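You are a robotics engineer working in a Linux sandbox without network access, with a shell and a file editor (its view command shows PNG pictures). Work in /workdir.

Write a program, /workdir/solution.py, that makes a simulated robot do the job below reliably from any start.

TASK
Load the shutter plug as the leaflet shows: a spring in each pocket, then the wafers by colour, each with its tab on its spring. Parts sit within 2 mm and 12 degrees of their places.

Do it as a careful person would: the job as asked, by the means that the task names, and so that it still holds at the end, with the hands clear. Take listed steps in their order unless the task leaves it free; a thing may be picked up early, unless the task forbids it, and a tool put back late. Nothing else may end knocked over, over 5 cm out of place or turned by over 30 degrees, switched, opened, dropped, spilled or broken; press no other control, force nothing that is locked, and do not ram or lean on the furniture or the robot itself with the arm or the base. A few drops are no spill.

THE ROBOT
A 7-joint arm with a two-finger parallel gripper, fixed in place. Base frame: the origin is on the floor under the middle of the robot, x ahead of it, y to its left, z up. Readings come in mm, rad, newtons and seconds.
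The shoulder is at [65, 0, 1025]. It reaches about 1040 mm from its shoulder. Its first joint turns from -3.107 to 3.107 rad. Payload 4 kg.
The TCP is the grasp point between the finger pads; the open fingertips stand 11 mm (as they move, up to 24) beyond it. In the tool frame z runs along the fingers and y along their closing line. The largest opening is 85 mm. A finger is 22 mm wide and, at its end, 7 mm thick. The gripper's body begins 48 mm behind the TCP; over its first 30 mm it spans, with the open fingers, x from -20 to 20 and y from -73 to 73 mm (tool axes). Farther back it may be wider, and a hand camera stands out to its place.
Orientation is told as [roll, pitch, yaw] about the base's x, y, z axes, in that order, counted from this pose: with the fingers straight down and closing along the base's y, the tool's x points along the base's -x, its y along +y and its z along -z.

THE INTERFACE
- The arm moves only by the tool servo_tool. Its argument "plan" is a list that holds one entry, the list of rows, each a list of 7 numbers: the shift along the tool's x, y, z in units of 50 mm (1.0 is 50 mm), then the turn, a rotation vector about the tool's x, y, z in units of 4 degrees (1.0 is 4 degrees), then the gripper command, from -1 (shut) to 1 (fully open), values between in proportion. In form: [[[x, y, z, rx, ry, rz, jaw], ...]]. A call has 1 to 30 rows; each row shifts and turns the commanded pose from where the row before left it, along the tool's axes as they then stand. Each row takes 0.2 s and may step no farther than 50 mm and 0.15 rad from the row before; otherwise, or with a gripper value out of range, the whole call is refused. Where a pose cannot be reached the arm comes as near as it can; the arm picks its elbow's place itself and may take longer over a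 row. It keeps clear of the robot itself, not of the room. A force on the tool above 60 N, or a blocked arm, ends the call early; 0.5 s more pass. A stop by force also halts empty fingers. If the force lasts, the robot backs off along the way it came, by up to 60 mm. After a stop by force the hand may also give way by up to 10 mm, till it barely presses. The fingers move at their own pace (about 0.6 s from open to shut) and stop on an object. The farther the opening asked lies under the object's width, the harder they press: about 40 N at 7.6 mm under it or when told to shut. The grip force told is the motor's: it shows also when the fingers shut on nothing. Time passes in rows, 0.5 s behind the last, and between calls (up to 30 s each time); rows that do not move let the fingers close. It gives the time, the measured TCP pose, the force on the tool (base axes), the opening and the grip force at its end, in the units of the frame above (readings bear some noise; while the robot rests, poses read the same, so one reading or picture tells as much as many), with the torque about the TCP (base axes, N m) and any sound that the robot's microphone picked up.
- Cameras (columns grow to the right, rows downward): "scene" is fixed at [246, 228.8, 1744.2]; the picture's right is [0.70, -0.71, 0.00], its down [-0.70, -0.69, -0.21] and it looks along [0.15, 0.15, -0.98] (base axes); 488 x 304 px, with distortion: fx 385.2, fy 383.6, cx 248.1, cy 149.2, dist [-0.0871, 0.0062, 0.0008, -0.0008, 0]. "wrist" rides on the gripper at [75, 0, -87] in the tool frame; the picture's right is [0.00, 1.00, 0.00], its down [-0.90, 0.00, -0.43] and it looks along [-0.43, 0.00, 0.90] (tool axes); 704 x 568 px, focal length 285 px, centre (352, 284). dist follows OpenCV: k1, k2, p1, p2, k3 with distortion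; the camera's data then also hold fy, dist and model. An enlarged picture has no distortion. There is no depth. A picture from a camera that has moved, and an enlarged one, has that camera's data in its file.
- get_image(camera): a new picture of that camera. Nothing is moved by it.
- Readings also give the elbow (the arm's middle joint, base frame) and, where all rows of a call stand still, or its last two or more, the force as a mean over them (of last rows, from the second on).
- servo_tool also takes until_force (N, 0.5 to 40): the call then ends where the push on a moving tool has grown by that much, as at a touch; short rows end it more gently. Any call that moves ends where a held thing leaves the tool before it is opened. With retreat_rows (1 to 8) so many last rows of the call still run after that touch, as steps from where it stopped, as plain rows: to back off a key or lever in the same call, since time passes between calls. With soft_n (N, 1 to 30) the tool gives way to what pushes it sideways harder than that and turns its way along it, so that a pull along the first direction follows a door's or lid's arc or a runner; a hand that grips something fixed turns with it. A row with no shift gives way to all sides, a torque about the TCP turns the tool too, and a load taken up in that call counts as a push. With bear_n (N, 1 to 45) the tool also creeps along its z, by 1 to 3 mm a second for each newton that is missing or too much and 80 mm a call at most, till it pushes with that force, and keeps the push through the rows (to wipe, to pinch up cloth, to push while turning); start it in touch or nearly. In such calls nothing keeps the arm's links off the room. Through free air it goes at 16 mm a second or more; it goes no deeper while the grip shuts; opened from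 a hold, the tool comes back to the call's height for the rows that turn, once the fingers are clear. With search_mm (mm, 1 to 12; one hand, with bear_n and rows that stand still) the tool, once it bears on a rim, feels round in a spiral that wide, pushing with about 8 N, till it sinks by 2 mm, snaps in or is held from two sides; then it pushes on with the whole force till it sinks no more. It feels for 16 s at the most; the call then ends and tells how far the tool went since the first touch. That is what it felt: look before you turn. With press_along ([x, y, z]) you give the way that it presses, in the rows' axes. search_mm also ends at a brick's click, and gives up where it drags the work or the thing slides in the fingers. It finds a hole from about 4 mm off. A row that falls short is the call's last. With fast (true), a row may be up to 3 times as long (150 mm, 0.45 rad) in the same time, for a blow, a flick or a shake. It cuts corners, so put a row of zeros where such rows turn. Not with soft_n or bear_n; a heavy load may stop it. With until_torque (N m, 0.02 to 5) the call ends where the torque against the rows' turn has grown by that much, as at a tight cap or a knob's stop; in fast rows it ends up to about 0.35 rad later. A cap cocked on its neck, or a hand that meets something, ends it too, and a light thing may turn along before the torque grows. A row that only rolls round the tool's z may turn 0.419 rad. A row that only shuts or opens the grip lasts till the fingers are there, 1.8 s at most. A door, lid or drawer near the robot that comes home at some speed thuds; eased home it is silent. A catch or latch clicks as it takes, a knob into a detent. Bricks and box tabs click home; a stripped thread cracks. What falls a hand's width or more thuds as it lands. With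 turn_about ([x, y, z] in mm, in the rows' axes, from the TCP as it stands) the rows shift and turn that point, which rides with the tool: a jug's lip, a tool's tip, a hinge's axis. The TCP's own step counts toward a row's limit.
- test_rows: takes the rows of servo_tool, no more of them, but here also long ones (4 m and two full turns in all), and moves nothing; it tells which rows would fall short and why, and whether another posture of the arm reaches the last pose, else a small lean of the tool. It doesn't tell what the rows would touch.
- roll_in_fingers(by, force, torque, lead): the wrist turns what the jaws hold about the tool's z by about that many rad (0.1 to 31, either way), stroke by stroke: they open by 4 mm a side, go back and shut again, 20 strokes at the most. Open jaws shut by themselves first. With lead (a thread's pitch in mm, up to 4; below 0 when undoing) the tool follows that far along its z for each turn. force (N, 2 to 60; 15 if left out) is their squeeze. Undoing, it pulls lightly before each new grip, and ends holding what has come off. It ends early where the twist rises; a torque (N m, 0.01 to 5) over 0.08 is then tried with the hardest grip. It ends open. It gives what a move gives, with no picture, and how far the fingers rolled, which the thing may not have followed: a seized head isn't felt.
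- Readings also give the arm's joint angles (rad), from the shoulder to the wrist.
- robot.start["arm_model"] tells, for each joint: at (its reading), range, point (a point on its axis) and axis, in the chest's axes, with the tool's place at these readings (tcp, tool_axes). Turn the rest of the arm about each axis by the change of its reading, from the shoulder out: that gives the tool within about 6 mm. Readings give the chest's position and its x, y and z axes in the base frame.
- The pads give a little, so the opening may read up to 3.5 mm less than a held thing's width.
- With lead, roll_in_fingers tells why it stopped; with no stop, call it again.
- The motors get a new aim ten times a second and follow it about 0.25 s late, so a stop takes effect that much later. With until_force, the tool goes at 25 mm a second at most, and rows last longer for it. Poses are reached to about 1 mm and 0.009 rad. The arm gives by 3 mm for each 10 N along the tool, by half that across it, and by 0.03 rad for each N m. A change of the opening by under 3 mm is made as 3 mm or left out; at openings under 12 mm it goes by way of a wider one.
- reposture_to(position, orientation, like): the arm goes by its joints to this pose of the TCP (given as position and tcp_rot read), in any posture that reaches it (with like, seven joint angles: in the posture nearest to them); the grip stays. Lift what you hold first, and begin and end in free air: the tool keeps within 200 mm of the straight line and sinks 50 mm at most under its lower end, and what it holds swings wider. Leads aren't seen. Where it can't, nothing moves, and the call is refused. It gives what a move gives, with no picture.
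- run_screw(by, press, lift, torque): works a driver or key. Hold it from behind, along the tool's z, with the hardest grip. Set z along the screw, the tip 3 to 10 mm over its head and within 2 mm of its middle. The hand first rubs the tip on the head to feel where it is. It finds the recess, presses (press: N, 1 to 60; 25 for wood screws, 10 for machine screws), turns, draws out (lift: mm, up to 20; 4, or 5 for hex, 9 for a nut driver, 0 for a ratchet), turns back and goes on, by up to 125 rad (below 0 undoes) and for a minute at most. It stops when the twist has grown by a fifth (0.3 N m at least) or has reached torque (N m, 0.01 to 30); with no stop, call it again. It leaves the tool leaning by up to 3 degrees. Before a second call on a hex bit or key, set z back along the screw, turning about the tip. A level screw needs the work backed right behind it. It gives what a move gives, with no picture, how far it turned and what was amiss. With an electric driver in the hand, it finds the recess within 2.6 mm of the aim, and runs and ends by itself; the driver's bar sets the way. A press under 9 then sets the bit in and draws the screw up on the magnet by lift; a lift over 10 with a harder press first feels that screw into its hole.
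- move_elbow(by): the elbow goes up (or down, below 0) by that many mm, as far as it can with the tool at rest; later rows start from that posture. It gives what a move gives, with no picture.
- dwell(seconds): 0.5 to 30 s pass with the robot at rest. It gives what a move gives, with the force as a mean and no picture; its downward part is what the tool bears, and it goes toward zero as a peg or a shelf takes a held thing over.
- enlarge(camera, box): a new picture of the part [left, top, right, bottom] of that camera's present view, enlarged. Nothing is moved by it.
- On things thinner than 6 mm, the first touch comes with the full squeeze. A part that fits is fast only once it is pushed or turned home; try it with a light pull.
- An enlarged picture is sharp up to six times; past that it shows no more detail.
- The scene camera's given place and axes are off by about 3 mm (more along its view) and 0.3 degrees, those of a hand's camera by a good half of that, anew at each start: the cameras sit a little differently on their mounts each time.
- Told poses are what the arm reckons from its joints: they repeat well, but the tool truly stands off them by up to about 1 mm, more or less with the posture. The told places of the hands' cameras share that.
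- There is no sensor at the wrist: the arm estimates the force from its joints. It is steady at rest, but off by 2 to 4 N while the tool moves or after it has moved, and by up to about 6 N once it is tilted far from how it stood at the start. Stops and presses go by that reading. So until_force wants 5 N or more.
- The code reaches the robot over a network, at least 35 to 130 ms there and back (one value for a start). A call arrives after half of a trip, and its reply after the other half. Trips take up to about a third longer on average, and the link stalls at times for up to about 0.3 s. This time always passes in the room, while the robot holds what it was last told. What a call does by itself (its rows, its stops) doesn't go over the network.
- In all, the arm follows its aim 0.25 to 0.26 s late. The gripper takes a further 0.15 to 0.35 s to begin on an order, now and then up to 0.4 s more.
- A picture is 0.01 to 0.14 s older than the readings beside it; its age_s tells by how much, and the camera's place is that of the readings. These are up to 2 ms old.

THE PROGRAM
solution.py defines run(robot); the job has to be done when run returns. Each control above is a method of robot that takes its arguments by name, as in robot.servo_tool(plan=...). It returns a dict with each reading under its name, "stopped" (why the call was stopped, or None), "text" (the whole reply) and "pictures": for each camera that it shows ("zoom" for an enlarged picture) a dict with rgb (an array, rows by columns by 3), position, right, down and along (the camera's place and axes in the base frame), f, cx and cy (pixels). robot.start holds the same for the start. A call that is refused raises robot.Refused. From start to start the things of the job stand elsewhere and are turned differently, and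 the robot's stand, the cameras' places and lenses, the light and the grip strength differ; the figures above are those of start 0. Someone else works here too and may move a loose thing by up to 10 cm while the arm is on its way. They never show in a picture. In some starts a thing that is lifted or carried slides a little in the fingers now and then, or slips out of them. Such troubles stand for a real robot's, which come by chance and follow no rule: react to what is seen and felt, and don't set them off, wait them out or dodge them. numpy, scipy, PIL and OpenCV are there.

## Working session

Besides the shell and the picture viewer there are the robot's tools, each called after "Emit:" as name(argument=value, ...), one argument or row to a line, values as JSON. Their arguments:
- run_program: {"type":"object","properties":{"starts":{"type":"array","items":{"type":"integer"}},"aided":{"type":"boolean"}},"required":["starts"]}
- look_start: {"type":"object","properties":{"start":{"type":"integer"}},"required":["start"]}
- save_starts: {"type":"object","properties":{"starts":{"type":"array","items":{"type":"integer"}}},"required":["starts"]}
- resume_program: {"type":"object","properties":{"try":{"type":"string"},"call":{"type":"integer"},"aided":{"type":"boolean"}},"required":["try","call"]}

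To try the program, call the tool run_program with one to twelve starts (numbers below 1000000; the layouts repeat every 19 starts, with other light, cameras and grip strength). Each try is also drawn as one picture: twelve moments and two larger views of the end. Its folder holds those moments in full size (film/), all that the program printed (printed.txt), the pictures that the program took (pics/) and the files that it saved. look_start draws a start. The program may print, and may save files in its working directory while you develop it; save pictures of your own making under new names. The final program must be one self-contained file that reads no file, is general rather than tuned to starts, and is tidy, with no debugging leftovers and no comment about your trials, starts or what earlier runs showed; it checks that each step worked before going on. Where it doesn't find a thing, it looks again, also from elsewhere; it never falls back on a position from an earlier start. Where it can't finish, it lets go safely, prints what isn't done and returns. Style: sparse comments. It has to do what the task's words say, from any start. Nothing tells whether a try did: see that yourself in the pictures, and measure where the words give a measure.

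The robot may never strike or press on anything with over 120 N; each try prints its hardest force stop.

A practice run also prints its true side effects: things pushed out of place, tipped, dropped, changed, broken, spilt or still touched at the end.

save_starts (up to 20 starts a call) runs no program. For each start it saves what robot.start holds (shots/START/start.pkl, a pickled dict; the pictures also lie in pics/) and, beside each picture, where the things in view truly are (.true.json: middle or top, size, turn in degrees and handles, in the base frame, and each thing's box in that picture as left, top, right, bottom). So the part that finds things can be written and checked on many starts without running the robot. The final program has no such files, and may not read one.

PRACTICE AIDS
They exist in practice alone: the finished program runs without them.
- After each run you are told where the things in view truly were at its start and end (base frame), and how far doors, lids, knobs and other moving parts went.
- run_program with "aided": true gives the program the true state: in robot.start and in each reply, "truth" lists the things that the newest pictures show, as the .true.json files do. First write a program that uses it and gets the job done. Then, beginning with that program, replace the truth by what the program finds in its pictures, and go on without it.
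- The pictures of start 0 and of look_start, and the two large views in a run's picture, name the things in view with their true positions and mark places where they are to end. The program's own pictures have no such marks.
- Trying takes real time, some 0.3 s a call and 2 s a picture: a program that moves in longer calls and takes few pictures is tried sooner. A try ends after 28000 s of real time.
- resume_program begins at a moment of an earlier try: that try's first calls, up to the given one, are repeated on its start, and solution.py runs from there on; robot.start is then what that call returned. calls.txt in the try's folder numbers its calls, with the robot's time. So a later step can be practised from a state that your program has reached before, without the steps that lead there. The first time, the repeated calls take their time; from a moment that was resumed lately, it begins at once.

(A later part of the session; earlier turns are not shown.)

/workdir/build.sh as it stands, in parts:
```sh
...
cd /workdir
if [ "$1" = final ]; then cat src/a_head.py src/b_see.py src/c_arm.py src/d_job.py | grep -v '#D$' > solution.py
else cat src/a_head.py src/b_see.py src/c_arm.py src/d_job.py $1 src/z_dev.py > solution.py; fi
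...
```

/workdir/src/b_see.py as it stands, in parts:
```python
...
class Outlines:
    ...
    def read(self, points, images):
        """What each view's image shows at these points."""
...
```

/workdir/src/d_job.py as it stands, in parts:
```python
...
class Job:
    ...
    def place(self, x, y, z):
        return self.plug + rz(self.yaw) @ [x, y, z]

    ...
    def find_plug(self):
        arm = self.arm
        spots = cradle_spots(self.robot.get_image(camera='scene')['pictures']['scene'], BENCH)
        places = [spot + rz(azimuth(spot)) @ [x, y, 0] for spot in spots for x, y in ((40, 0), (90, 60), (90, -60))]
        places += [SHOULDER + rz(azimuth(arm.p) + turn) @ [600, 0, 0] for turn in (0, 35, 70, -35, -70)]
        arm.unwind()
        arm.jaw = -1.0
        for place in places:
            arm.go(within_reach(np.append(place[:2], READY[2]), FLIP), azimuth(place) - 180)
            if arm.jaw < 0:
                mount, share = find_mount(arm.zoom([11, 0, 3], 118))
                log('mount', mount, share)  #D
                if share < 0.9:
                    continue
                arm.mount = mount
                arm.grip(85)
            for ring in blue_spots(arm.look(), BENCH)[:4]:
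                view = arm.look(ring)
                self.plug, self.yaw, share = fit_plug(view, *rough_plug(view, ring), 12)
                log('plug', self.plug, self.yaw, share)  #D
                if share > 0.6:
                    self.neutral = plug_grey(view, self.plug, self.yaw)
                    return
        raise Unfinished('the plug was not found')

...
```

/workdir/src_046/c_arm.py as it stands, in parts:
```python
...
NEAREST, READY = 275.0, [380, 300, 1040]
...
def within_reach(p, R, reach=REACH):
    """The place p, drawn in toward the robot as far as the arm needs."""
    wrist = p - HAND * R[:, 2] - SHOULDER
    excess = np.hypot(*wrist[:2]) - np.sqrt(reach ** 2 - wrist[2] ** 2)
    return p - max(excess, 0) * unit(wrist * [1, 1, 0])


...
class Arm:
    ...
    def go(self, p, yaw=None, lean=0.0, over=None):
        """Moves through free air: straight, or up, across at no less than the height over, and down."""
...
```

Emit:
run_program(
  starts=[137,301,345,357,321,336,343,316,342,338,353,329],
)

```text
start 137: the program ran to its end; ended at 23 s after 17 calls; force stops 0; side effects: none; picture: runs/050_start137/film.png
truly, at the start (base frame, mm): wafer spring middle [254.0, 471.0, 746.0], turned 26.0 degrees; copper wafer middle [494.0, 148.0, 763.0], turned -44.0 degrees; wafer spring middle [305.0, 504.0, 746.0], turned -91.0 degrees; steel wafer middle [453.0, 187.0, 763.0], turned -44.0 degrees; wafer spring middle [250.0, 409.0, 746.0], turned 146.0 degrees; steel wafer middle [433.0, 206.0, 763.0], turned -44.0 degrees; wafer spring middle [286.0, 396.0, 746.0], turned 99.0 degrees; copper wafer middle [474.0, 167.0, 763.0], turned -44.0 degrees; wafer holder middle [442.0, 195.0, 749.0], turned -44.0 degrees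; shutter plug middle [460.0, 354.0, 776.0], turned -45.0 degrees; leaflet middle [559.0, 499.0, 873.0], turned -59.0 degrees; spring holder middle [305.0, 450.0, 750.0], turned -47.0 degrees
truly, at the end (base frame, mm): copper wafer middle [494.0, 148.0, 763.0], turned -44.0 degrees; brass wafer middle [413.0, 225.0, 763.0], turned -44.0 degrees; steel wafer middle [453.0, 187.0, 763.0], turned -44.0 degrees; steel wafer middle [433.0, 206.0, 763.0], turned -44.0 degrees; wafer spring middle [286.0, 396.0, 746.0], turned 99.0 degrees; copper wafer middle [474.0, 167.0, 763.0], turned -44.0 degrees; wafer spring middle [371.0, 313.0, 746.0], turned -98.0 degrees; brass wafer middle [393.0, 245.0, 763.0], turned -44.0 degrees; shutter plug middle [460.0, 354.0, 776.0], turned -45.0 degrees; leaflet middle [559.0, 499.0, 873.0], turned -59.0 degrees; wafer holder middle [442.0, 195.0, 749.0], turned -44.0 degrees; spring holder middle [305.0, 450.0, 750.0], turned -47.0 degrees
plug at [459.51 354.14 776.47] -44.95989835366662

start 301: the program ran to its end; ended at 23 s after 17 calls; force stops 0; side effects: none; picture: runs/050_start301/film.png
truly, at the start (base frame, mm): wafer spring middle [291.0, 619.0, 746.0], turned 119.0 degrees; copper wafer middle [715.0, 322.0, 763.0], turned -43.0 degrees; wafer spring middle [268.0, 589.0, 746.0], turned 127.0 degrees; brass wafer middle [634.0, 398.0, 763.0], turned -43.0 degrees; steel wafer middle [674.0, 360.0, 763.0], turned -43.0 degrees; steel wafer middle [654.0, 379.0, 763.0], turned -43.0 degrees; copper wafer middle [695.0, 341.0, 763.0], turned -43.0 degrees; brass wafer middle [613.0, 417.0, 763.0], turned -43.0 degrees; shutter plug middle [460.0, 424.0, 776.0], turned -45.0 degrees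; spring holder middle [309.0, 372.0, 750.0], turned -41.0 degrees; wafer holder middle [663.0, 369.0, 749.0], turned -43.0 degrees
truly, at the end (base frame, mm): copper wafer middle [715.0, 322.0, 763.0], turned -43.0 degrees; brass wafer middle [634.0, 398.0, 763.0], turned -43.0 degrees; wafer spring middle [330.0, 383.0, 746.0], turned -168.0 degrees; steel wafer middle [674.0, 360.0, 763.0], turned -43.0 degrees; steel wafer middle [654.0, 379.0, 763.0], turned -43.0 degrees; copper wafer middle [695.0, 341.0, 763.0], turned -43.0 degrees; brass wafer middle [613.0, 417.0, 763.0], turned -43.0 degrees; shutter plug middle [460.0, 424.0, 776.0], turned -45.0 degrees; spring holder middle [309.0, 372.0, 750.0], turned -41.0 degrees; leaflet middle [543.0, 692.0, 873.0], turned -43.0 degrees; wafer holder middle [663.0, 369.0, 749.0], turned -43.0 degrees
plug at [459.25 424.69 776.4 ] -45.185650663633986

start 345: the program ran to its end; ended at 24 s after 18 calls; force stops 0; side effects: none; picture: runs/050_start345/film.png
truly, at the start (base frame, mm): copper wafer middle [599.0, 186.0, 763.0], turned -27.0 degrees; brass wafer middle [499.0, 237.0, 763.0], turned -27.0 degrees; steel wafer middle [524.0, 224.0, 763.0], turned -27.0 degrees; copper wafer middle [574.0, 199.0, 763.0], turned -27.0 degrees; shutter plug middle [530.0, 354.0, 776.0], turned -45.0 degrees; wafer holder middle [536.0, 217.0, 749.0], turned -27.0 degrees; spring holder middle [389.0, 453.0, 750.0], turned -45.0 degrees
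truly, at the end (base frame, mm): copper wafer middle [599.0, 186.0, 763.0], turned -27.0 degrees; brass wafer middle [499.0, 237.0, 763.0], turned -27.0 degrees; steel wafer middle [549.0, 212.0, 763.0], turned -27.0 degrees; wafer spring middle [378.0, 398.0, 746.0], turned 144.0 degrees; steel wafer middle [524.0, 224.0, 763.0], turned -27.0 degrees; wafer spring middle [410.0, 373.0, 746.0], turned -41.0 degrees; copper wafer middle [574.0, 199.0, 763.0], turned -27.0 degrees; brass wafer middle [474.0, 249.0, 763.0], turned -27.0 degrees; shutter plug middle [530.0, 354.0, 776.0], turned -45.0 degrees; leaflet middle [634.0, 573.0, 873.0], turned -52.0 degrees; wafer holder middle [536.0, 217.0, 749.0], turned -27.0 degrees; spring holder middle [389.0, 453.0, 750.0], turned -45.0 degrees
plug at [529.96 353.98 775.55] -45.0778237705936

start 357: the program ran to its end; ended at 22 s after 17 calls; force stops 0; side effects: none; picture: runs/050_start357/film.png
truly, at the start (base frame, mm): copper wafer middle [494.0, 129.0, 763.0], turned -31.0 degrees; brass wafer middle [398.0, 187.0, 763.0], turned -31.0 degrees; steel wafer middle [446.0, 158.0, 763.0], turned -31.0 degrees; steel wafer middle [422.0, 173.0, 763.0], turned -31.0 degrees; copper wafer middle [470.0, 144.0, 763.0], turned -31.0 degrees; brass wafer middle [374.0, 202.0, 763.0], turned -31.0 degrees; shutter plug middle [460.0, 354.0, 776.0], turned -45.0 degrees; spring holder middle [318.0, 453.0, 750.0], turned -45.0 degrees; wafer holder middle [433.0, 164.0, 749.0], turned -31.0 degrees; leaflet middle [551.0, 513.0, 873.0], turned -48.0 degrees
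truly, at the end (base frame, mm): copper wafer middle [494.0, 129.0, 763.0], turned -31.0 degrees; brass wafer middle [398.0, 187.0, 763.0], turned -31.0 degrees; steel wafer middle [446.0, 158.0, 763.0], turned -31.0 degrees; wafer spring middle [309.0, 411.0, 746.0], turned 70.0 degrees; steel wafer middle [422.0, 173.0, 763.0], turned -31.0 degrees; wafer spring middle [301.0, 387.0, 746.0], turned -99.0 degrees; copper wafer middle [470.0, 144.0, 763.0], turned -31.0 degrees; wafer spring middle [339.0, 308.0, 746.0], turned 165.0 degrees; brass wafer middle [374.0, 202.0, 763.0], turned -31.0 degrees; shutter plug middle [460.0, 354.0, 776.0], turned -45.0 degrees; leaflet middle [551.0, 513.0, 873.0], turned -48.0 degrees; spring holder middle [318.0, 453.0, 750.0], turned -45.0 degrees; wafer holder middle [433.0, 164.0, 749.0], turned -31.0 degrees
plug at [459.2  353.89 776.4 ] -44.95543502578748

start 321: the program ran to its end; ended at 23 s after 18 calls; force stops 0; side effects: none; picture: runs/050_start321/film.png
truly, at the start (base frame, mm): copper wafer middle [736.0, 263.0, 763.0], turned -26.0 degrees; brass wafer middle [635.0, 313.0, 763.0], turned -26.0 degrees; steel wafer middle [685.0, 288.0, 763.0], turned -26.0 degrees; steel wafer middle [660.0, 300.0, 763.0], turned -26.0 degrees; copper wafer middle [711.0, 276.0, 763.0], turned -26.0 degrees; brass wafer middle [610.0, 325.0, 763.0], turned -26.0 degrees; shutter plug middle [530.0, 424.0, 776.0], turned -45.0 degrees; spring holder middle [389.0, 523.0, 750.0], turned -45.0 degrees; wafer holder middle [672.0, 293.0, 749.0], turned -26.0 degrees
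truly, at the end (base frame, mm): copper wafer middle [736.0, 263.0, 763.0], turned -26.0 degrees; brass wafer middle [635.0, 313.0, 763.0], turned -26.0 degrees; steel wafer middle [685.0, 288.0, 763.0], turned -26.0 degrees; steel wafer middle [660.0, 300.0, 763.0], turned -26.0 degrees; wafer spring middle [366.0, 472.0, 746.0], turned -132.0 degrees; copper wafer middle [711.0, 276.0, 763.0], turned -26.0 degrees; wafer spring middle [475.0, 423.0, 746.0], turned 121.0 degrees; brass wafer middle [610.0, 325.0, 763.0], turned -26.0 degrees; shutter plug middle [530.0, 424.0, 776.0], turned -45.0 degrees; spring holder middle [389.0, 523.0, 750.0], turned -45.0 degrees; wafer holder middle [672.0, 293.0, 749.0], turned -26.0 degrees; leaflet middle [667.0, 680.0, 873.0], turned -55.0 degrees
plug at [530.1  424.44 775.49] -44.95083806018367

start 336: the program ran to its end; ended at 22 s after 17 calls; force stops 0; side effects: none; picture: runs/050_start336/film.png
truly, at the start (base frame, mm): copper wafer middle [585.0, 181.0, 763.0], turned -76.0 degrees; copper wafer middle [578.0, 208.0, 763.0], turned -76.0 degrees; shutter plug middle [424.0, 389.0, 776.0], turned -45.0 degrees; spring holder middle [283.0, 488.0, 750.0], turned -45.0 degrees; wafer holder middle [567.0, 249.0, 749.0], turned -76.0 degrees; leaflet middle [611.0, 517.0, 873.0], turned -48.0 degrees
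truly, at the end (base frame, mm): copper wafer middle [585.0, 181.0, 763.0], turned -76.0 degrees; brass wafer middle [558.0, 290.0, 763.0], turned -76.0 degrees; wafer spring middle [254.0, 414.0, 746.0], turned -50.0 degrees; steel wafer middle [572.0, 236.0, 763.0], turned -76.0 degrees; steel wafer middle [565.0, 263.0, 763.0], turned -76.0 degrees; wafer spring middle [269.0, 373.0, 746.0], turned 161.0 degrees; copper wafer middle [578.0, 208.0, 763.0], turned -76.0 degrees; wafer spring middle [324.0, 419.0, 746.0], turned -4.0 degrees; brass wafer middle [551.0, 317.0, 763.0], turned -76.0 degrees; shutter plug middle [424.0, 389.0, 776.0], turned -45.0 degrees; leaflet middle [611.0, 517.0, 873.0], turned -48.0 degrees; spring holder middle [283.0, 488.0, 750.0], turned -45.0 degrees; wafer holder middle [567.0, 249.0, 749.0], turned -76.0 degrees
plug at [423.8  390.34 776.14] -45.05667244684772

start 343: the program ran to its end; ended at 22 s after 17 calls; force stops 0; side effects: none; picture: runs/050_start343/film.png
truly, at the start (base frame, mm): spring holder middle [318.0, 523.0, 750.0], turned -45.0 degrees
truly, at the end (base frame, mm): copper wafer middle [538.0, 178.0, 763.0], turned -65.0 degrees; brass wafer middle [490.0, 280.0, 763.0], turned -65.0 degrees; wafer spring middle [279.0, 439.0, 746.0], turned -84.0 degrees; steel wafer middle [514.0, 229.0, 763.0], turned -65.0 degrees; steel wafer middle [502.0, 254.0, 763.0], turned -65.0 degrees; wafer spring middle [336.0, 443.0, 746.0], turned 169.0 degrees; copper wafer middle [526.0, 204.0, 763.0], turned -65.0 degrees; wafer spring middle [379.0, 397.0, 746.0], turned -85.0 degrees; brass wafer middle [478.0, 305.0, 763.0], turned -65.0 degrees; shutter plug middle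 [460.0, 424.0, 776.0], turned -45.0 degrees; leaflet middle [656.0, 551.0, 873.0], turned -28.0 degrees; spring holder middle [318.0, 523.0, 750.0], turned -45.0 degrees; wafer holder middle [507.0, 241.0, 749.0], turned -65.0 degrees
plug at [458.84 424.91 776.43] -44.92398775233448

start 316: the program ran to its end; ended at 26 s after 18 calls; force stops 0; side effects: none; picture: runs/050_start316/film.png
truly, at the start (base frame, mm): steel wafer middle [620.0, 154.0, 763.0], turned -28.0 degrees; copper wafer middle [644.0, 140.0, 763.0], turned -28.0 degrees; wafer holder middle [607.0, 159.0, 749.0], turned -28.0 degrees
truly, at the end (base frame, mm): copper wafer middle [669.0, 127.0, 763.0], turned -28.0 degrees; brass wafer middle [570.0, 180.0, 763.0], turned -28.0 degrees; steel wafer middle [620.0, 154.0, 763.0], turned -28.0 degrees; steel wafer middle [595.0, 167.0, 763.0], turned -28.0 degrees; wafer spring middle [381.0, 412.0, 746.0], turned -119.0 degrees; copper wafer middle [644.0, 140.0, 763.0], turned -28.0 degrees; wafer spring middle [373.0, 373.0, 746.0], turned 114.0 degrees; brass wafer middle [546.0, 193.0, 763.0], turned -28.0 degrees; shutter plug middle [530.0, 354.0, 776.0], turned -45.0 degrees; leaflet middle [602.0, 571.0, 873.0], turned -47.0 degrees; spring holder middle [389.0, 453.0, 750.0], turned -45.0 degrees; wafer holder middle [607.0, 159.0, 749.0], turned -28.0 degrees
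plug at [529.99 353.52 775.99] -44.98689880329484

start 342: the program ran to its end; ended at 23 s after 18 calls; force stops 0; side effects: none; picture: runs/050_start342/film.png
truly, at the start (base frame, mm): 
truly, at the end (base frame, mm): copper wafer middle [648.0, 185.0, 763.0], turned -56.0 degrees; brass wafer middle [585.0, 278.0, 763.0], turned -56.0 degrees; steel wafer middle [617.0, 232.0, 763.0], turned -56.0 degrees; steel wafer middle [601.0, 255.0, 763.0], turned -56.0 degrees; copper wafer middle [632.0, 209.0, 763.0], turned -56.0 degrees; brass wafer middle [570.0, 302.0, 763.0], turned -56.0 degrees; shutter plug middle [460.0, 424.0, 776.0], turned -45.0 degrees; leaflet middle [679.0, 510.0, 873.0], turned -48.0 degrees; spring holder middle [318.0, 523.0, 750.0], turned -45.0 degrees; wafer holder middle [608.0, 243.0, 749.0], turned -56.0 degrees
plug at [458.93 424.26 774.46] -44.78704225517876

start 338: the program ran to its end; ended at 35 s after 20 calls; force stops 0; side effects: none; picture: runs/050_start338/film.png
truly, at the start (base frame, mm): copper wafer middle [494.0, 129.0, 763.0], turned -31.0 degrees; brass wafer middle [398.0, 187.0, 763.0], turned -31.0 degrees; steel wafer middle [446.0, 158.0, 763.0], turned -31.0 degrees; steel wafer middle [422.0, 173.0, 763.0], turned -31.0 degrees; copper wafer middle [470.0, 144.0, 763.0], turned -31.0 degrees; brass wafer middle [374.0, 202.0, 763.0], turned -31.0 degrees; wafer holder middle [433.0, 164.0, 749.0], turned -31.0 degrees
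truly, at the end (base frame, mm): copper wafer middle [494.0, 129.0, 763.0], turned -31.0 degrees; brass wafer middle [398.0, 187.0, 763.0], turned -31.0 degrees; steel wafer middle [446.0, 158.0, 763.0], turned -31.0 degrees; wafer spring middle [309.0, 411.0, 746.0], turned 70.0 degrees; steel wafer middle [422.0, 173.0, 763.0], turned -31.0 degrees; wafer spring middle [301.0, 387.0, 746.0], turned -99.0 degrees; copper wafer middle [470.0, 144.0, 763.0], turned -31.0 degrees; wafer spring middle [339.0, 308.0, 746.0], turned 165.0 degrees; brass wafer middle [374.0, 202.0, 763.0], turned -31.0 degrees; shutter plug middle [460.0, 354.0, 776.0], turned -45.0 degrees; leaflet middle [551.0, 513.0, 873.0], turned -48.0 degrees; spring holder middle [318.0, 453.0, 750.0], turned -45.0 degrees; wafer holder middle [433.0, 164.0, 749.0], turned -31.0 degrees
plug at [458.96 353.89 775.54] -45.01038695221145

start 353: the program ran to its end; ended at 22 s after 17 calls; force stops 0; side effects: none; picture: runs/050_start353/film.png
truly, at the start (base frame, mm): brass wafer middle [415.0, 168.0, 763.0], turned -18.0 degrees; steel wafer middle [468.0, 151.0, 763.0], turned -18.0 degrees; steel wafer middle [442.0, 160.0, 763.0], turned -18.0 degrees; copper wafer middle [495.0, 143.0, 763.0], turned -18.0 degrees; brass wafer middle [388.0, 177.0, 763.0], turned -18.0 degrees; shutter plug middle [424.0, 389.0, 776.0], turned -45.0 degrees; spring holder middle [283.0, 488.0, 750.0], turned -45.0 degrees
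truly, at the end (base frame, mm): copper wafer middle [522.0, 134.0, 763.0], turned -18.0 degrees; brass wafer middle [415.0, 168.0, 763.0], turned -18.0 degrees; steel wafer middle [468.0, 151.0, 763.0], turned -18.0 degrees; wafer spring middle [345.0, 406.0, 746.0], turned -172.0 degrees; copper wafer middle [495.0, 143.0, 763.0], turned -18.0 degrees; brass wafer middle [388.0, 177.0, 763.0], turned -18.0 degrees; shutter plug middle [424.0, 389.0, 776.0], turned -45.0 degrees; leaflet middle [565.0, 588.0, 873.0], turned -53.0 degrees; spring holder middle [283.0, 488.0, 750.0], turned -45.0 degrees; wafer holder middle [455.0, 154.0, 749.0], turned -18.0 degrees
plug at [423.56 389.42 776.1 ] -44.955321969866574

start 329: the program ran to its end; ended at 25 s after 18 calls; force stops 0; side effects: none; picture: runs/050_start329/film.png
truly, at the start (base frame, mm): copper wafer middle [577.0, 134.0, 763.0], turned -61.0 degrees; brass wafer middle [522.0, 232.0, 763.0], turned -61.0 degrees; steel wafer middle [550.0, 183.0, 763.0], turned -61.0 degrees; steel wafer middle [536.0, 207.0, 763.0], turned -61.0 degrees
truly, at the end (base frame, mm): copper wafer middle [577.0, 134.0, 763.0], turned -61.0 degrees; brass wafer middle [522.0, 232.0, 763.0], turned -61.0 degrees; steel wafer middle [550.0, 183.0, 763.0], turned -61.0 degrees; steel wafer middle [536.0, 207.0, 763.0], turned -61.0 degrees; wafer spring middle [458.0, 412.0, 746.0], turned -56.0 degrees; copper wafer middle [564.0, 159.0, 763.0], turned -61.0 degrees; brass wafer middle [509.0, 256.0, 763.0], turned -61.0 degrees; shutter plug middle [601.0, 354.0, 776.0], turned -45.0 degrees; wafer holder middle [542.0, 194.0, 749.0], turned -61.0 degrees; spring holder middle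 [460.0, 453.0, 750.0], turned -45.0 degrees; leaflet middle [763.0, 583.0, 873.0], turned -38.0 degrees
plug at [601.03 354.02 775.6 ] -45.02307101062496
```

```bash
cd /workdir && for d in runs/050_*; do echo $d $(grep -E '^mount|^front|^plug|MISS|astray|STOP' $d/log.txt | tr '\n' ' '); done; cat runs/050_start338/calls.txt | cut -c1-200 | head -12
```

```text
runs/050_start137 mount [ 75.8 2. -88.04] 0.9176470588235294 plug [458.76 352.97 774.66] -44.862922956890614 0.9877675840978594 front -231.0
runs/050_start301 mount [ 76.63 -0.07 -87.74] 1.0 plug [458.53 424.43 774.74] -45.15444473799025 0.9969418960244648 front -229.5
runs/050_start316 mount [ 74.47 0.75 -87.82] 1.0 plug [529.28 352.38 773.28] -44.925535540825265 0.8978978978978979 front -229.5
runs/050_start321 mount [ 74.48 0.36 -86.04] 1.0 plug [529.13 424.39 772.44] -44.80834657370726 0.7787610619469026 front -229.5
runs/050_start329 mount [ 75.58 -0. -87.24] 1.0 plug [601.41 353.25 773.84] -45.000729946865434 0.9941002949852508 front -229.5
runs/050_start336 mount [ 73.28 1.93 -88.02] 1.0 plug [423.56 390.28 774.81] -44.896134899440376 0.993993993993994 front -228.0
runs/050_start338 mount [ 75.75 -0.48 -88.68] 1.0 plug [458.63 354.56 773.88] -44.83739109645743 0.9938837920489296 front -228.0
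runs/050_start342 mount [ 75.66 -0.6 -89.48] 1.0 plug [459. 423.06 771.77] -44.86929681116362 0.963302752293578 front -229.5
runs/050_start343 mount [ 77.72 -2.32 -88.17] 1.0 plug [458.25 424.5 774.69] -44.809903942418 0.993993993993994 front -229.5
runs/050_start345 mount [ 76.92 0.93 -91.7 ] 1.0 plug [529.62 354.41 773.66] -44.97339080039139 0.990990990990991 front -228.0
runs/050_start353 mount [ 75.19 -2.56 -89.83] 1.0 plug [422.82 389.25 774.31] -44.87201474355162 0.9969418960244648 front -229.5
runs/050_start357 mount [ 75.41 0.89 -88. ] 1.0 plug [458.8 352.44 774.44] -44.88936292129146 0.996996996996997 front -229.5
1 0.1 s get_image
2 0.2 s get_image
3 1.9 s servo_tool
4 12.9 s reposture_to
5 15.2 s servo_tool
6 15.3 s enlarge
7 17.9 s servo_tool
8 18.0 s get_image
9 18.2 s enlarge
10 22.1 s servo_tool
11 23.3 s servo_tool
12 24.6 s servo_tool
```

```bash
cd /workdir && ls runs/050_start137/pics runs/050_start137; python3 - <<'E'
import cv2, glob, numpy as np
a=[sorted(glob.glob(f'/workdir/runs/050_start{s}/pics/*zoom*.png'))[0] for s in (137,301)]
print(a)
cv2.imwrite('/workdir/m.png', np.hstack([cv2.resize(cv2.imread(f),(704,568)) for f in a]))
E
```

```text
runs/050_start137:
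calls.txt
film
film.png
log.txt
pics
printed.txt
solution.py
v001_find_plug.pkl
v001_find_plug.png
v002_find_plug.pkl
v002_find_plug.png
v003_plug.pkl
v003_plug.png
v004_plug.pkl
v004_plug.png
v005_over.pkl
v005_over.png
v006_missed.pkl
v006_missed.png

runs/050_start137/pics:
000_scene.json
000_scene.png
000_wrist.json
000_wrist.png
001_wrist.json
001_wrist.png
002_scene.json
002_scene.png
004_zoom.json
004_zoom.png
007_wrist.json
007_wrist.png
008_zoom.json
008_zoom.png
012_zoom.json
012_zoom.png
014_zoom.json
014_zoom.png
017_wrist.json
017_wrist.png
019_zoom.json
019_zoom.png
['/workdir/runs/050_start137/pics/004_zoom.png', '/workdir/runs/050_start301/pics/004_zoom.png']
```

View /workdir/m.png

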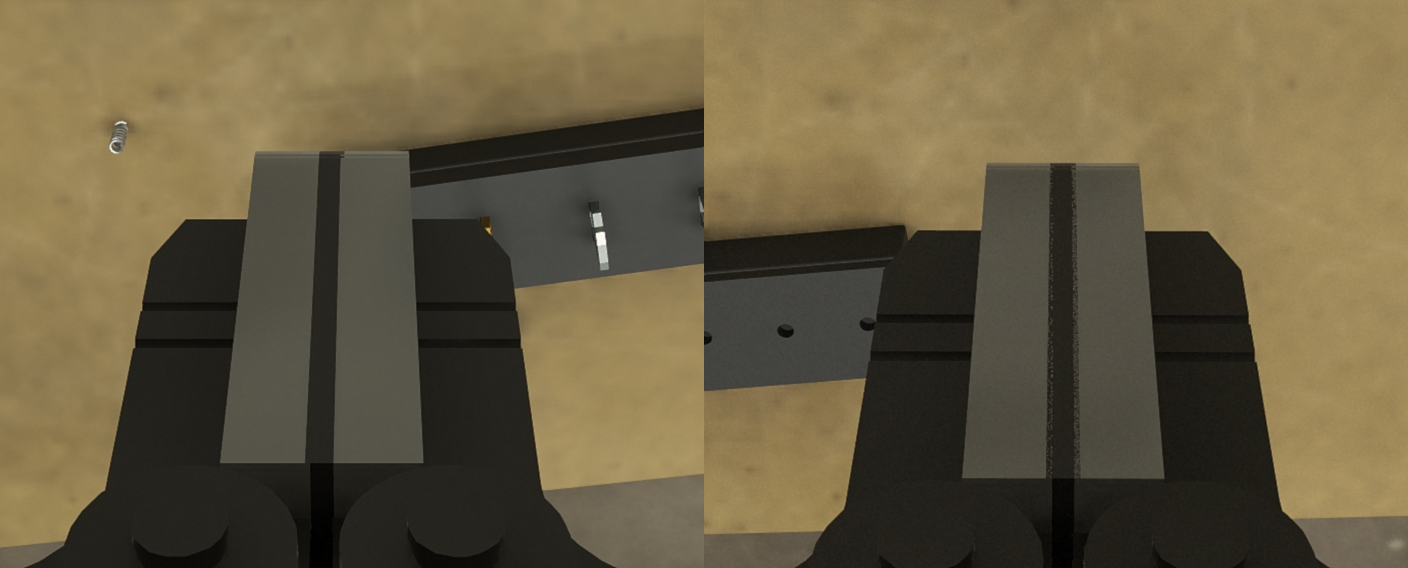

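```bash
cd /workdir && python3 - <<'E'
p='src/d_job.py'; s=open(p).read()
s=s.replace('''        for place in places:
            arm.go(within_reach(np.append(place[:2], READY[2])''','''        for k, place in enumerate(places):
            arm.go(within_reach(np.append(place[:2], READY[2])''')
s=s.replace("if share < 0.9:\n                    continue","if share < 0.96 - 0.025 * k:\n                    continue")
open(p,'w').write(s)
E
sed -n '/def find_plug/,/def measure_plug/p' src/d_job.py; ./build.sh; cp -r src src_051
```

```text
    def find_plug(self):
        arm = self.arm
        spots = cradle_spots(self.robot.get_image(camera='scene')['pictures']['scene'], BENCH)
        places = [spot + rz(azimuth(spot)) @ [x, y, 0] for spot in spots for x, y in ((40, 0), (90, 60), (90, -60))]
        places += [SHOULDER + rz(azimuth(arm.p) + turn) @ [600, 0, 0] for turn in (0, 35, 70, -35, -70)]
        arm.unwind()
        arm.jaw = -1.0
        for k, place in enumerate(places):
            arm.go(within_reach(np.append(place[:2], READY[2]), FLIP), azimuth(place) - 180)
            if arm.jaw < 0:
                mount, share = find_mount(arm.zoom([11, 0, 3], 118))
                log('mount', mount, share)  #D
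                if share < 0.96 - 0.025 * k:
                    continue
                arm.mount = mount
                arm.grip(85)
            for ring in blue_spots(arm.look(), BENCH)[:4]:
                view = arm.look(ring)
                self.plug, self.yaw, share = fit_plug(view, *rough_plug(view, ring), 12)
                log('plug', self.plug, self.yaw, share)  #D
                if share > 0.6:
                    self.neutral = plug_grey(view, self.plug, self.yaw)
                    return
        raise Unfinished('the plug was not found')

    def measure_plug(self, yaw, reach=45):
1762 solution.py
```

Emit:
run_program(
  starts=[137,144,145,146,147,148,149,150,151,152,153,154],
)

```text
start 137: the program ran to its end; ended at 964 s after 595 calls; force stops 0; side effects: none; picture: runs/051_start137/film.png
truly, at the start (base frame, mm): wafer spring middle [254.0, 471.0, 746.0], turned 26.0 degrees; copper wafer middle [494.0, 148.0, 763.0], turned -44.0 degrees; wafer spring middle [305.0, 504.0, 746.0], turned -91.0 degrees; steel wafer middle [453.0, 187.0, 763.0], turned -44.0 degrees; wafer spring middle [250.0, 409.0, 746.0], turned 146.0 degrees; steel wafer middle [433.0, 206.0, 763.0], turned -44.0 degrees; wafer spring middle [286.0, 396.0, 746.0], turned 99.0 degrees; copper wafer middle [474.0, 167.0, 763.0], turned -44.0 degrees; wafer holder middle [442.0, 195.0, 749.0], turned -44.0 degrees; shutter plug middle [460.0, 354.0, 776.0], turned -45.0 degrees; leaflet middle [559.0, 499.0, 873.0], turned -59.0 degrees; spring holder middle [305.0, 450.0, 750.0], turned -47.0 degrees
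truly, at the end (base frame, mm): wafer spring middle [462.0, 363.0, 778.0], turned 116.0 degrees; copper wafer middle [467.0, 348.0, 778.0], turned -45.0 degrees; wafer spring middle [465.0, 337.0, 778.0], turned -162.0 degrees; brass wafer middle [469.0, 342.0, 779.0], turned 135.0 degrees; wafer spring middle [453.0, 371.0, 778.0], turned -121.0 degrees; steel wafer middle [460.0, 351.0, 779.0], turned 135.0 degrees; wafer spring middle [471.0, 353.0, 778.0], turned 134.0 degrees; steel wafer middle [458.0, 358.0, 778.0], turned -45.0 degrees; wafer spring middle [456.0, 346.0, 778.0], turned 90.0 degrees; copper wafer middle [448.0, 367.0, 778.0], turned -45.0 degrees; wafer spring middle [446.0, 356.0, 778.0], turned -103.0 degrees; brass wafer middle [451.0, 360.0, 778.0], turned 135.0 degrees; shutter plug middle [459.0, 354.0, 776.0], turned -45.0 degrees; leaflet middle [560.0, 499.0, 873.0], turned -59.0 degrees; wafer holder middle [442.0, 195.0, 749.0], turned -44.0 degrees; spring holder middle [305.0, 450.0, 750.0], turned -47.0 degrees

start 144: the program ran to its end; ended at 699 s after 431 calls; force stops 0; side effects: none; picture: runs/051_start144/film.png
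truly, at the start (base frame, mm): brass wafer middle [388.0, 177.0, 763.0], turned -18.0 degrees; spring holder middle [283.0, 488.0, 750.0], turned -45.0 degrees; shutter plug middle [424.0, 389.0, 776.0], turned -45.0 degrees
truly, at the end (base frame, mm): wafer spring middle [429.0, 373.0, 778.0], turned 88.0 degrees; copper wafer middle [431.0, 384.0, 778.0], turned -46.0 degrees; wafer spring middle [435.0, 389.0, 778.0], turned 162.0 degrees; brass wafer middle [434.0, 377.0, 778.0], turned 135.0 degrees; wafer spring middle [411.0, 391.0, 778.0], turned -90.0 degrees; steel wafer middle [425.0, 387.0, 778.0], turned 135.0 degrees; wafer spring middle [420.0, 382.0, 778.0], turned 89.0 degrees; steel wafer middle [422.0, 393.0, 778.0], turned -45.0 degrees; wafer spring middle [426.0, 398.0, 778.0], turned -142.0 degrees; copper wafer middle [413.0, 402.0, 778.0], turned -45.0 degrees; wafer spring middle [417.0, 407.0, 778.0], turned 12.0 degrees; brass wafer middle [415.0, 396.0, 778.0], turned 135.0 degrees; shutter plug middle [424.0, 390.0, 776.0], turned -45.0 degrees; leaflet middle [565.0, 588.0, 873.0], turned -53.0 degrees; spring holder middle [283.0, 488.0, 750.0], turned -45.0 degrees; wafer holder middle [454.0, 154.0, 749.0], turned -18.0 degrees

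start 145: the program ran to its end; ended at 685 s after 438 calls; force stops 0; side effects: none; picture: runs/051_start145/film.png
truly, at the start (base frame, mm): copper wafer middle [669.0, 127.0, 763.0], turned -28.0 degrees; wafer spring middle [272.0, 463.0, 746.0], turned -105.0 degrees; brass wafer middle [570.0, 180.0, 763.0], turned -28.0 degrees; steel wafer middle [620.0, 154.0, 763.0], turned -28.0 degrees; wafer spring middle [298.0, 436.0, 746.0], turned -130.0 degrees; steel wafer middle [595.0, 167.0, 763.0], turned -28.0 degrees; copper wafer middle [644.0, 140.0, 763.0], turned -28.0 degrees; brass wafer middle [546.0, 193.0, 763.0], turned -28.0 degrees; wafer holder middle [607.0, 159.0, 749.0], turned -28.0 degrees; shutter plug middle [530.0, 354.0, 776.0], turned -45.0 degrees
truly, at the end (base frame, mm): wafer spring middle [542.0, 353.0, 778.0], turned 178.0 degrees; copper wafer middle [537.0, 348.0, 778.0], turned -45.0 degrees; wafer spring middle [526.0, 346.0, 778.0], turned -120.0 degrees; brass wafer middle [540.0, 342.0, 778.0], turned 135.0 degrees; wafer spring middle [524.0, 371.0, 778.0], turned 146.0 degrees; steel wafer middle [531.0, 351.0, 778.0], turned 134.0 degrees; wafer spring middle [517.0, 355.0, 778.0], turned -132.0 degrees; steel wafer middle [528.0, 358.0, 778.0], turned -45.0 degrees; wafer spring middle [533.0, 362.0, 778.0], turned -74.0 degrees; copper wafer middle [519.0, 367.0, 778.0], turned -45.0 degrees; wafer spring middle [535.0, 337.0, 778.0], turned 118.0 degrees; brass wafer middle [522.0, 360.0, 778.0], turned 135.0 degrees; shutter plug middle [530.0, 354.0, 776.0], turned -45.0 degrees; leaflet middle [602.0, 571.0, 873.0], turned -47.0 degrees; spring holder middle [389.0, 453.0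, 750.0], turned -45.0 degrees; wafer holder middle [606.0, 159.0, 749.0], turned -28.0 degrees

start 146: the program ran to its end; ended at 656 s after 422 calls; force stops 0; side effects: none; picture: runs/051_start146/film.png
truly, at the start (base frame, mm): wafer spring middle [186.0, 490.0, 746.0], turned 68.0 degrees; copper wafer middle [585.0, 181.0, 763.0], turned -76.0 degrees; wafer spring middle [215.0, 519.0, 746.0], turned -9.0 degrees; brass wafer middle [558.0, 290.0, 763.0], turned -76.0 degrees; steel wafer middle [572.0, 236.0, 763.0], turned -76.0 degrees; steel wafer middle [565.0, 263.0, 763.0], turned -76.0 degrees; copper wafer middle [578.0, 208.0, 763.0], turned -76.0 degrees; brass wafer middle [551.0, 317.0, 763.0], turned -76.0 degrees; shutter plug middle [424.0, 389.0, 776.0], turned -45.0 degrees; spring holder middle [283.0, 488.0, 750.0], turned -45.0 degrees; wafer holder middle [567.0, 249.0, 749.0], turned -76.0 degrees; leaflet middle [611.0, 517.0, 873.0], turned -48.0 degrees
truly, at the end (base frame, mm): wafer spring middle [412.0, 390.0, 778.0], turned 69.0 degrees; copper wafer middle [432.0, 383.0, 778.0], turned -46.0 degrees; wafer spring middle [436.0, 387.0, 778.0], turned 91.0 degrees; brass wafer middle [435.0, 376.0, 778.0], turned 135.0 degrees; wafer spring middle [430.0, 371.0, 778.0], turned -61.0 degrees; steel wafer middle [426.0, 385.0, 778.0], turned 135.0 degrees; wafer spring middle [428.0, 397.0, 778.0], turned 174.0 degrees; steel wafer middle [423.0, 392.0, 778.0], turned -45.0 degrees; wafer spring middle [421.0, 381.0, 778.0], turned 153.0 degrees; copper wafer middle [414.0, 401.0, 778.0], turned -45.0 degrees; wafer spring middle [418.0, 405.0, 778.0], turned -8.0 degrees; brass wafer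 middle [417.0, 394.0, 778.0], turned 135.0 degrees; shutter plug middle [424.0, 388.0, 776.0], turned -45.0 degrees; leaflet middle [611.0, 517.0, 873.0], turned -48.0 degrees; spring holder middle [283.0, 488.0, 750.0], turned -45.0 degrees; wafer holder middle [567.0, 249.0, 749.0], turned -76.0 degrees

start 147: the program ran to its end; ended at 780 s after 499 calls; force stops 0; side effects: none; picture: runs/051_start147/film.png
truly, at the start (base frame, mm): copper wafer middle [502.0, 188.0, 763.0], turned -29.0 degrees; steel wafer middle [453.0, 215.0, 763.0], turned -29.0 degrees; steel wafer middle [428.0, 229.0, 763.0], turned -29.0 degrees; copper wafer middle [477.0, 202.0, 763.0], turned -29.0 degrees; shutter plug middle [460.0, 354.0, 776.0], turned -45.0 degrees; wafer holder middle [440.0, 221.0, 749.0], turned -29.0 degrees; spring holder middle [319.0, 456.0, 750.0], turned -45.0 degrees; leaflet middle [584.0, 556.0, 873.0], turned -43.0 degrees
truly, at the end (base frame, mm): wafer spring middle [457.0, 345.0, 778.0], turned -150.0 degrees; copper wafer middle [467.0, 347.0, 778.0], turned -44.0 degrees; wafer spring middle [466.0, 336.0, 778.0], turned -31.0 degrees; brass wafer middle [470.0, 341.0, 778.0], turned 135.0 degrees; wafer spring middle [447.0, 355.0, 778.0], turned -90.0 degrees; steel wafer middle [461.0, 350.0, 778.0], turned 135.0 degrees; wafer spring middle [472.0, 352.0, 778.0], turned 22.0 degrees; steel wafer middle [458.0, 356.0, 779.0], turned -45.0 degrees; wafer spring middle [454.0, 370.0, 778.0], turned 143.0 degrees; copper wafer middle [449.0, 366.0, 778.0], turned -45.0 degrees; wafer spring middle [463.0, 361.0, 778.0], turned -94.0 degrees; brass wafer middle [452.0, 359.0, 778.0], turned 135.0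 degrees; shutter plug middle [460.0, 353.0, 776.0], turned -45.0 degrees; wafer holder middle [440.0, 221.0, 749.0], turned -29.0 degrees; leaflet middle [584.0, 556.0, 873.0], turned -43.0 degrees; spring holder middle [319.0, 456.0, 750.0], turned -45.0 degrees

start 148: the program ran to its end; ended at 1061 s after 677 calls; force stops 0; side effects: none; picture: runs/051_start148/film.png
truly, at the start (base frame, mm): copper wafer middle [494.0, 129.0, 763.0], turned -31.0 degrees; brass wafer middle [398.0, 187.0, 763.0], turned -31.0 degrees; wafer spring middle [337.0, 493.0, 746.0], turned 49.0 degrees; steel wafer middle [446.0, 158.0, 763.0], turned -31.0 degrees; wafer spring middle [309.0, 411.0, 746.0], turned 70.0 degrees; wafer spring middle [301.0, 387.0, 746.0], turned -99.0 degrees; copper wafer middle [470.0, 144.0, 763.0], turned -31.0 degrees; brass wafer middle [374.0, 202.0, 763.0], turned -31.0 degrees; wafer holder middle [433.0, 164.0, 749.0], turned -31.0 degrees; shutter plug middle [460.0, 354.0, 776.0], turned -45.0 degrees; leaflet middle [551.0, 513.0, 873.0], turned -48.0 degrees; spring holder middle [318.0, 453.0, 750.0], turned -45.0 degrees
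truly, at the end (base frame, mm): copper wafer middle [493.0, 129.0, 763.0], turned -31.0 degrees; brass wafer middle [398.0, 187.0, 763.0], turned -31.0 degrees; steel wafer middle [446.0, 158.0, 763.0], turned -31.0 degrees; steel wafer middle [422.0, 173.0, 763.0], turned -31.0 degrees; copper wafer middle [397.0, 357.0, 741.0], turned -174.0 degrees; brass wafer middle [374.0, 202.0, 763.0], turned -31.0 degrees; shutter plug middle [460.0, 353.0, 776.0], turned -45.0 degrees; leaflet middle [551.0, 513.0, 873.0], turned -48.0 degrees; spring holder middle [318.0, 453.0, 750.0], turned -45.0 degrees; wafer holder middle [433.0, 164.0, 749.0], turned -31.0 degrees

start 149: the program ran to its end; ended at 774 s after 492 calls; force stops 0; side effects: none; picture: runs/051_start149/film.png
truly, at the start (base frame, mm): brass wafer middle [634.0, 398.0, 763.0], turned -43.0 degrees; brass wafer middle [613.0, 417.0, 763.0], turned -43.0 degrees; spring holder middle [309.0, 372.0, 750.0], turned -41.0 degrees
truly, at the end (base frame, mm): wafer spring middle [471.0, 424.0, 778.0], turned 122.0 degrees; copper wafer middle [466.0, 419.0, 778.0], turned -45.0 degrees; wafer spring middle [446.0, 426.0, 778.0], turned 126.0 degrees; brass wafer middle [469.0, 413.0, 779.0], turned 135.0 degrees; wafer spring middle [455.0, 417.0, 778.0], turned 90.0 degrees; steel wafer middle [460.0, 422.0, 779.0], turned 135.0 degrees; wafer spring middle [462.0, 433.0, 778.0], turned -69.0 degrees; steel wafer middle [457.0, 428.0, 779.0], turned -45.0 degrees; wafer spring middle [453.0, 442.0, 778.0], turned -100.0 degrees; copper wafer middle [448.0, 437.0, 778.0], turned -45.0 degrees; wafer spring middle [465.0, 408.0, 778.0], turned 60.0 degrees; brass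 wafer middle [451.0, 431.0, 778.0], turned 135.0 degrees; shutter plug middle [459.0, 425.0, 776.0], turned -45.0 degrees; spring holder middle [309.0, 372.0, 750.0], turned -41.0 degrees; leaflet middle [543.0, 692.0, 873.0], turned -43.0 degrees; wafer holder middle [663.0, 368.0, 749.0], turned -43.0 degrees

start 150: the program ran to its end; ended at 845 s after 535 calls; force stops 0; side effects: none; picture: runs/051_start150/film.png
truly, at the start (base frame, mm): brass wafer middle [635.0, 313.0, 763.0], turned -26.0 degrees
truly, at the end (base frame, mm): wafer spring middle [541.0, 425.0, 778.0], turned 60.0 degrees; copper wafer middle [537.0, 420.0, 778.0], turned -45.0 degrees; wafer spring middle [517.0, 427.0, 778.0], turned -169.0 degrees; brass wafer middle [539.0, 414.0, 778.0], turned 136.0 degrees; wafer spring middle [532.0, 434.0, 778.0], turned 1.0 degrees; steel wafer middle [530.0, 423.0, 778.0], turned 135.0 degrees; wafer spring middle [523.0, 443.0, 778.0], turned 135.0 degrees; steel wafer middle [528.0, 429.0, 778.0], turned -45.0 degrees; wafer spring middle [526.0, 418.0, 778.0], turned -118.0 degrees; copper wafer middle [518.0, 438.0, 778.0], turned -45.0 degrees; wafer spring middle [535.0, 409.0, 778.0], turned 89.0 degrees; brass wafer middle [521.0, 432.0, 778.0], turned 135.0 degrees; shutter plug middle [529.0, 426.0, 776.0], turned -45.0 degrees; spring holder middle [389.0, 523.0, 750.0], turned -45.0 degrees; wafer holder middle [672.0, 293.0, 749.0], turned -26.0 degrees; leaflet middle [667.0, 680.0, 873.0], turned -55.0 degrees

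start 151: the program ran to its end; ended at 746 s after 475 calls; force stops 0; side effects: none; picture: runs/051_start151/film.png
truly, at the start (base frame, mm): 
truly, at the end (base frame, mm): wafer spring middle [465.0, 479.0, 778.0], turned -29.0 degrees; copper wafer middle [466.0, 490.0, 778.0], turned -45.0 degrees; wafer spring middle [446.0, 497.0, 778.0], turned 149.0 degrees; brass wafer middle [469.0, 483.0, 778.0], turned 136.0 degrees; wafer spring middle [471.0, 495.0, 778.0], turned 132.0 degrees; steel wafer middle [460.0, 492.0, 778.0], turned 135.0 degrees; wafer spring middle [452.0, 513.0, 778.0], turned -166.0 degrees; steel wafer middle [457.0, 499.0, 778.0], turned -45.0 degrees; wafer spring middle [462.0, 503.0, 778.0], turned 112.0 degrees; copper wafer middle [448.0, 508.0, 778.0], turned -45.0 degrees; wafer spring middle [455.0, 488.0, 778.0], turned -20.0 degrees; brass wafer middle [451.0, 502.0, 778.0], turned 135.0 degrees; shutter plug middle [459.0, 495.0, 776.0], turned -45.0 degrees; leaflet middle [706.0, 607.0, 873.0], turned -58.0 degrees; spring holder middle [318.0, 594.0, 750.0], turned -45.0 degrees; wafer holder middle [506.0, 306.0, 749.0], turned -28.0 degrees

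start 152: the program ran to its end; ended at 1168 s after 727 calls; force stops 0; side effects: none; picture: runs/051_start152/film.png
truly, at the start (base frame, mm): brass wafer middle [585.0, 278.0, 763.0], turned -56.0 degrees; steel wafer middle [601.0, 255.0, 763.0], turned -56.0 degrees; brass wafer middle [570.0, 302.0, 763.0], turned -56.0 degrees; wafer holder middle [608.0, 243.0, 749.0], turned -56.0 degrees
truly, at the end (base frame, mm): wafer spring middle [465.0, 407.0, 778.0], turned -90.0 degrees; copper wafer middle [467.0, 418.0, 778.0], turned -45.0 degrees; wafer spring middle [456.0, 417.0, 778.0], turned 151.0 degrees; brass wafer middle [470.0, 412.0, 778.0], turned 135.0 degrees; wafer spring middle [447.0, 426.0, 778.0], turned -157.0 degrees; steel wafer middle [460.0, 421.0, 778.0], turned 135.0 degrees; wafer spring middle [462.0, 432.0, 778.0], turned 111.0 degrees; steel wafer middle [458.0, 427.0, 778.0], turned -45.0 degrees; wafer spring middle [472.0, 423.0, 778.0], turned -72.0 degrees; copper wafer middle [449.0, 437.0, 778.0], turned -45.0 degrees; wafer spring middle [453.0, 441.0, 778.0], turned 119.0 degrees; brass wafer middle [451.0, 430.0, 778.0], turned 135.0 degrees; shutter plug middle [459.0, 424.0, 776.0], turned -45.0 degrees; leaflet middle [679.0, 510.0, 873.0], turned -48.0 degrees; spring holder middle [318.0, 523.0, 750.0], turned -45.0 degrees; wafer holder middle [607.0, 243.0, 749.0], turned -56.0 degrees

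start 153: the program ran to its end; ended at 702 s after 443 calls; force stops 0; side effects: none; picture: runs/051_start153/film.png
truly, at the start (base frame, mm): copper wafer middle [538.0, 178.0, 763.0], turned -65.0 degrees; brass wafer middle [490.0, 280.0, 763.0], turned -65.0 degrees; wafer spring middle [279.0, 439.0, 746.0], turned -84.0 degrees; steel wafer middle [514.0, 229.0, 763.0], turned -65.0 degrees; wafer spring middle [337.0, 544.0, 746.0], turned -86.0 degrees; steel wafer middle [502.0, 254.0, 763.0], turned -65.0 degrees; wafer spring middle [336.0, 443.0, 746.0], turned 169.0 degrees; copper wafer middle [526.0, 204.0, 763.0], turned -65.0 degrees; brass wafer middle [478.0, 305.0, 763.0], turned -65.0 degrees; wafer holder middle [507.0, 241.0, 749.0], turned -65.0 degrees; shutter plug middle [460.0, 424.0, 776.0], turned -45.0 degrees; leaflet middle [656.0, 551.0, 873.0], turned -28.0 degrees; spring holder middle [318.0, 523.0, 750.0], turned -45.0 degrees
truly, at the end (base frame, mm): wafer spring middle [472.0, 423.0, 778.0], turned -110.0 degrees; copper wafer middle [467.0, 418.0, 778.0], turned -45.0 degrees; wafer spring middle [463.0, 432.0, 778.0], turned 120.0 degrees; brass wafer middle [470.0, 412.0, 778.0], turned 135.0 degrees; wafer spring middle [465.0, 407.0, 778.0], turned -88.0 degrees; steel wafer middle [461.0, 421.0, 779.0], turned 135.0 degrees; wafer spring middle [454.0, 441.0, 778.0], turned -160.0 degrees; steel wafer middle [458.0, 428.0, 778.0], turned -45.0 degrees; wafer spring middle [447.0, 425.0, 778.0], turned -175.0 degrees; copper wafer middle [449.0, 436.0, 778.0], turned -45.0 degrees; wafer spring middle [456.0, 416.0, 778.0], turned -80.0 degrees; brass wafer middle [452.0, 430.0,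 778.0], turned 135.0 degrees; shutter plug middle [460.0, 424.0, 776.0], turned -45.0 degrees; leaflet middle [656.0, 551.0, 873.0], turned -28.0 degrees; wafer holder middle [507.0, 241.0, 749.0], turned -65.0 degrees; spring holder middle [318.0, 523.0, 750.0], turned -45.0 degrees

start 154: the program ran to its end; ended at 661 s after 423 calls; force stops 0; side effects: none; picture: runs/051_start154/film.png
truly, at the start (base frame, mm): 
truly, at the end (base frame, mm): wafer spring middle [508.0, 458.0, 778.0], turned 127.0 degrees; copper wafer middle [503.0, 454.0, 779.0], turned -44.0 degrees; wafer spring middle [483.0, 461.0, 778.0], turned -179.0 degrees; brass wafer middle [506.0, 447.0, 778.0], turned 135.0 degrees; wafer spring middle [501.0, 443.0, 778.0], turned 2.0 degrees; steel wafer middle [497.0, 456.0, 778.0], turned 135.0 degrees; wafer spring middle [498.0, 468.0, 778.0], turned -118.0 degrees; steel wafer middle [494.0, 463.0, 778.0], turned -45.0 degrees; wafer spring middle [489.0, 477.0, 778.0], turned -176.0 degrees; copper wafer middle [485.0, 472.0, 778.0], turned -45.0 degrees; wafer spring middle [492.0, 452.0, 778.0], turned 60.0 degrees; brass wafer middle [487.0, 465.0, 778.0], turned 135.0 degrees; shutter plug middle [495.0, 459.0, 776.0], turned -45.0 degrees; spring holder middle [354.0, 559.0, 750.0], turned -45.0 degrees; wafer holder middle [656.0, 334.0, 749.0], turned -68.0 degrees; leaflet middle [759.0, 594.0, 873.0], turned -24.0 degrees
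```

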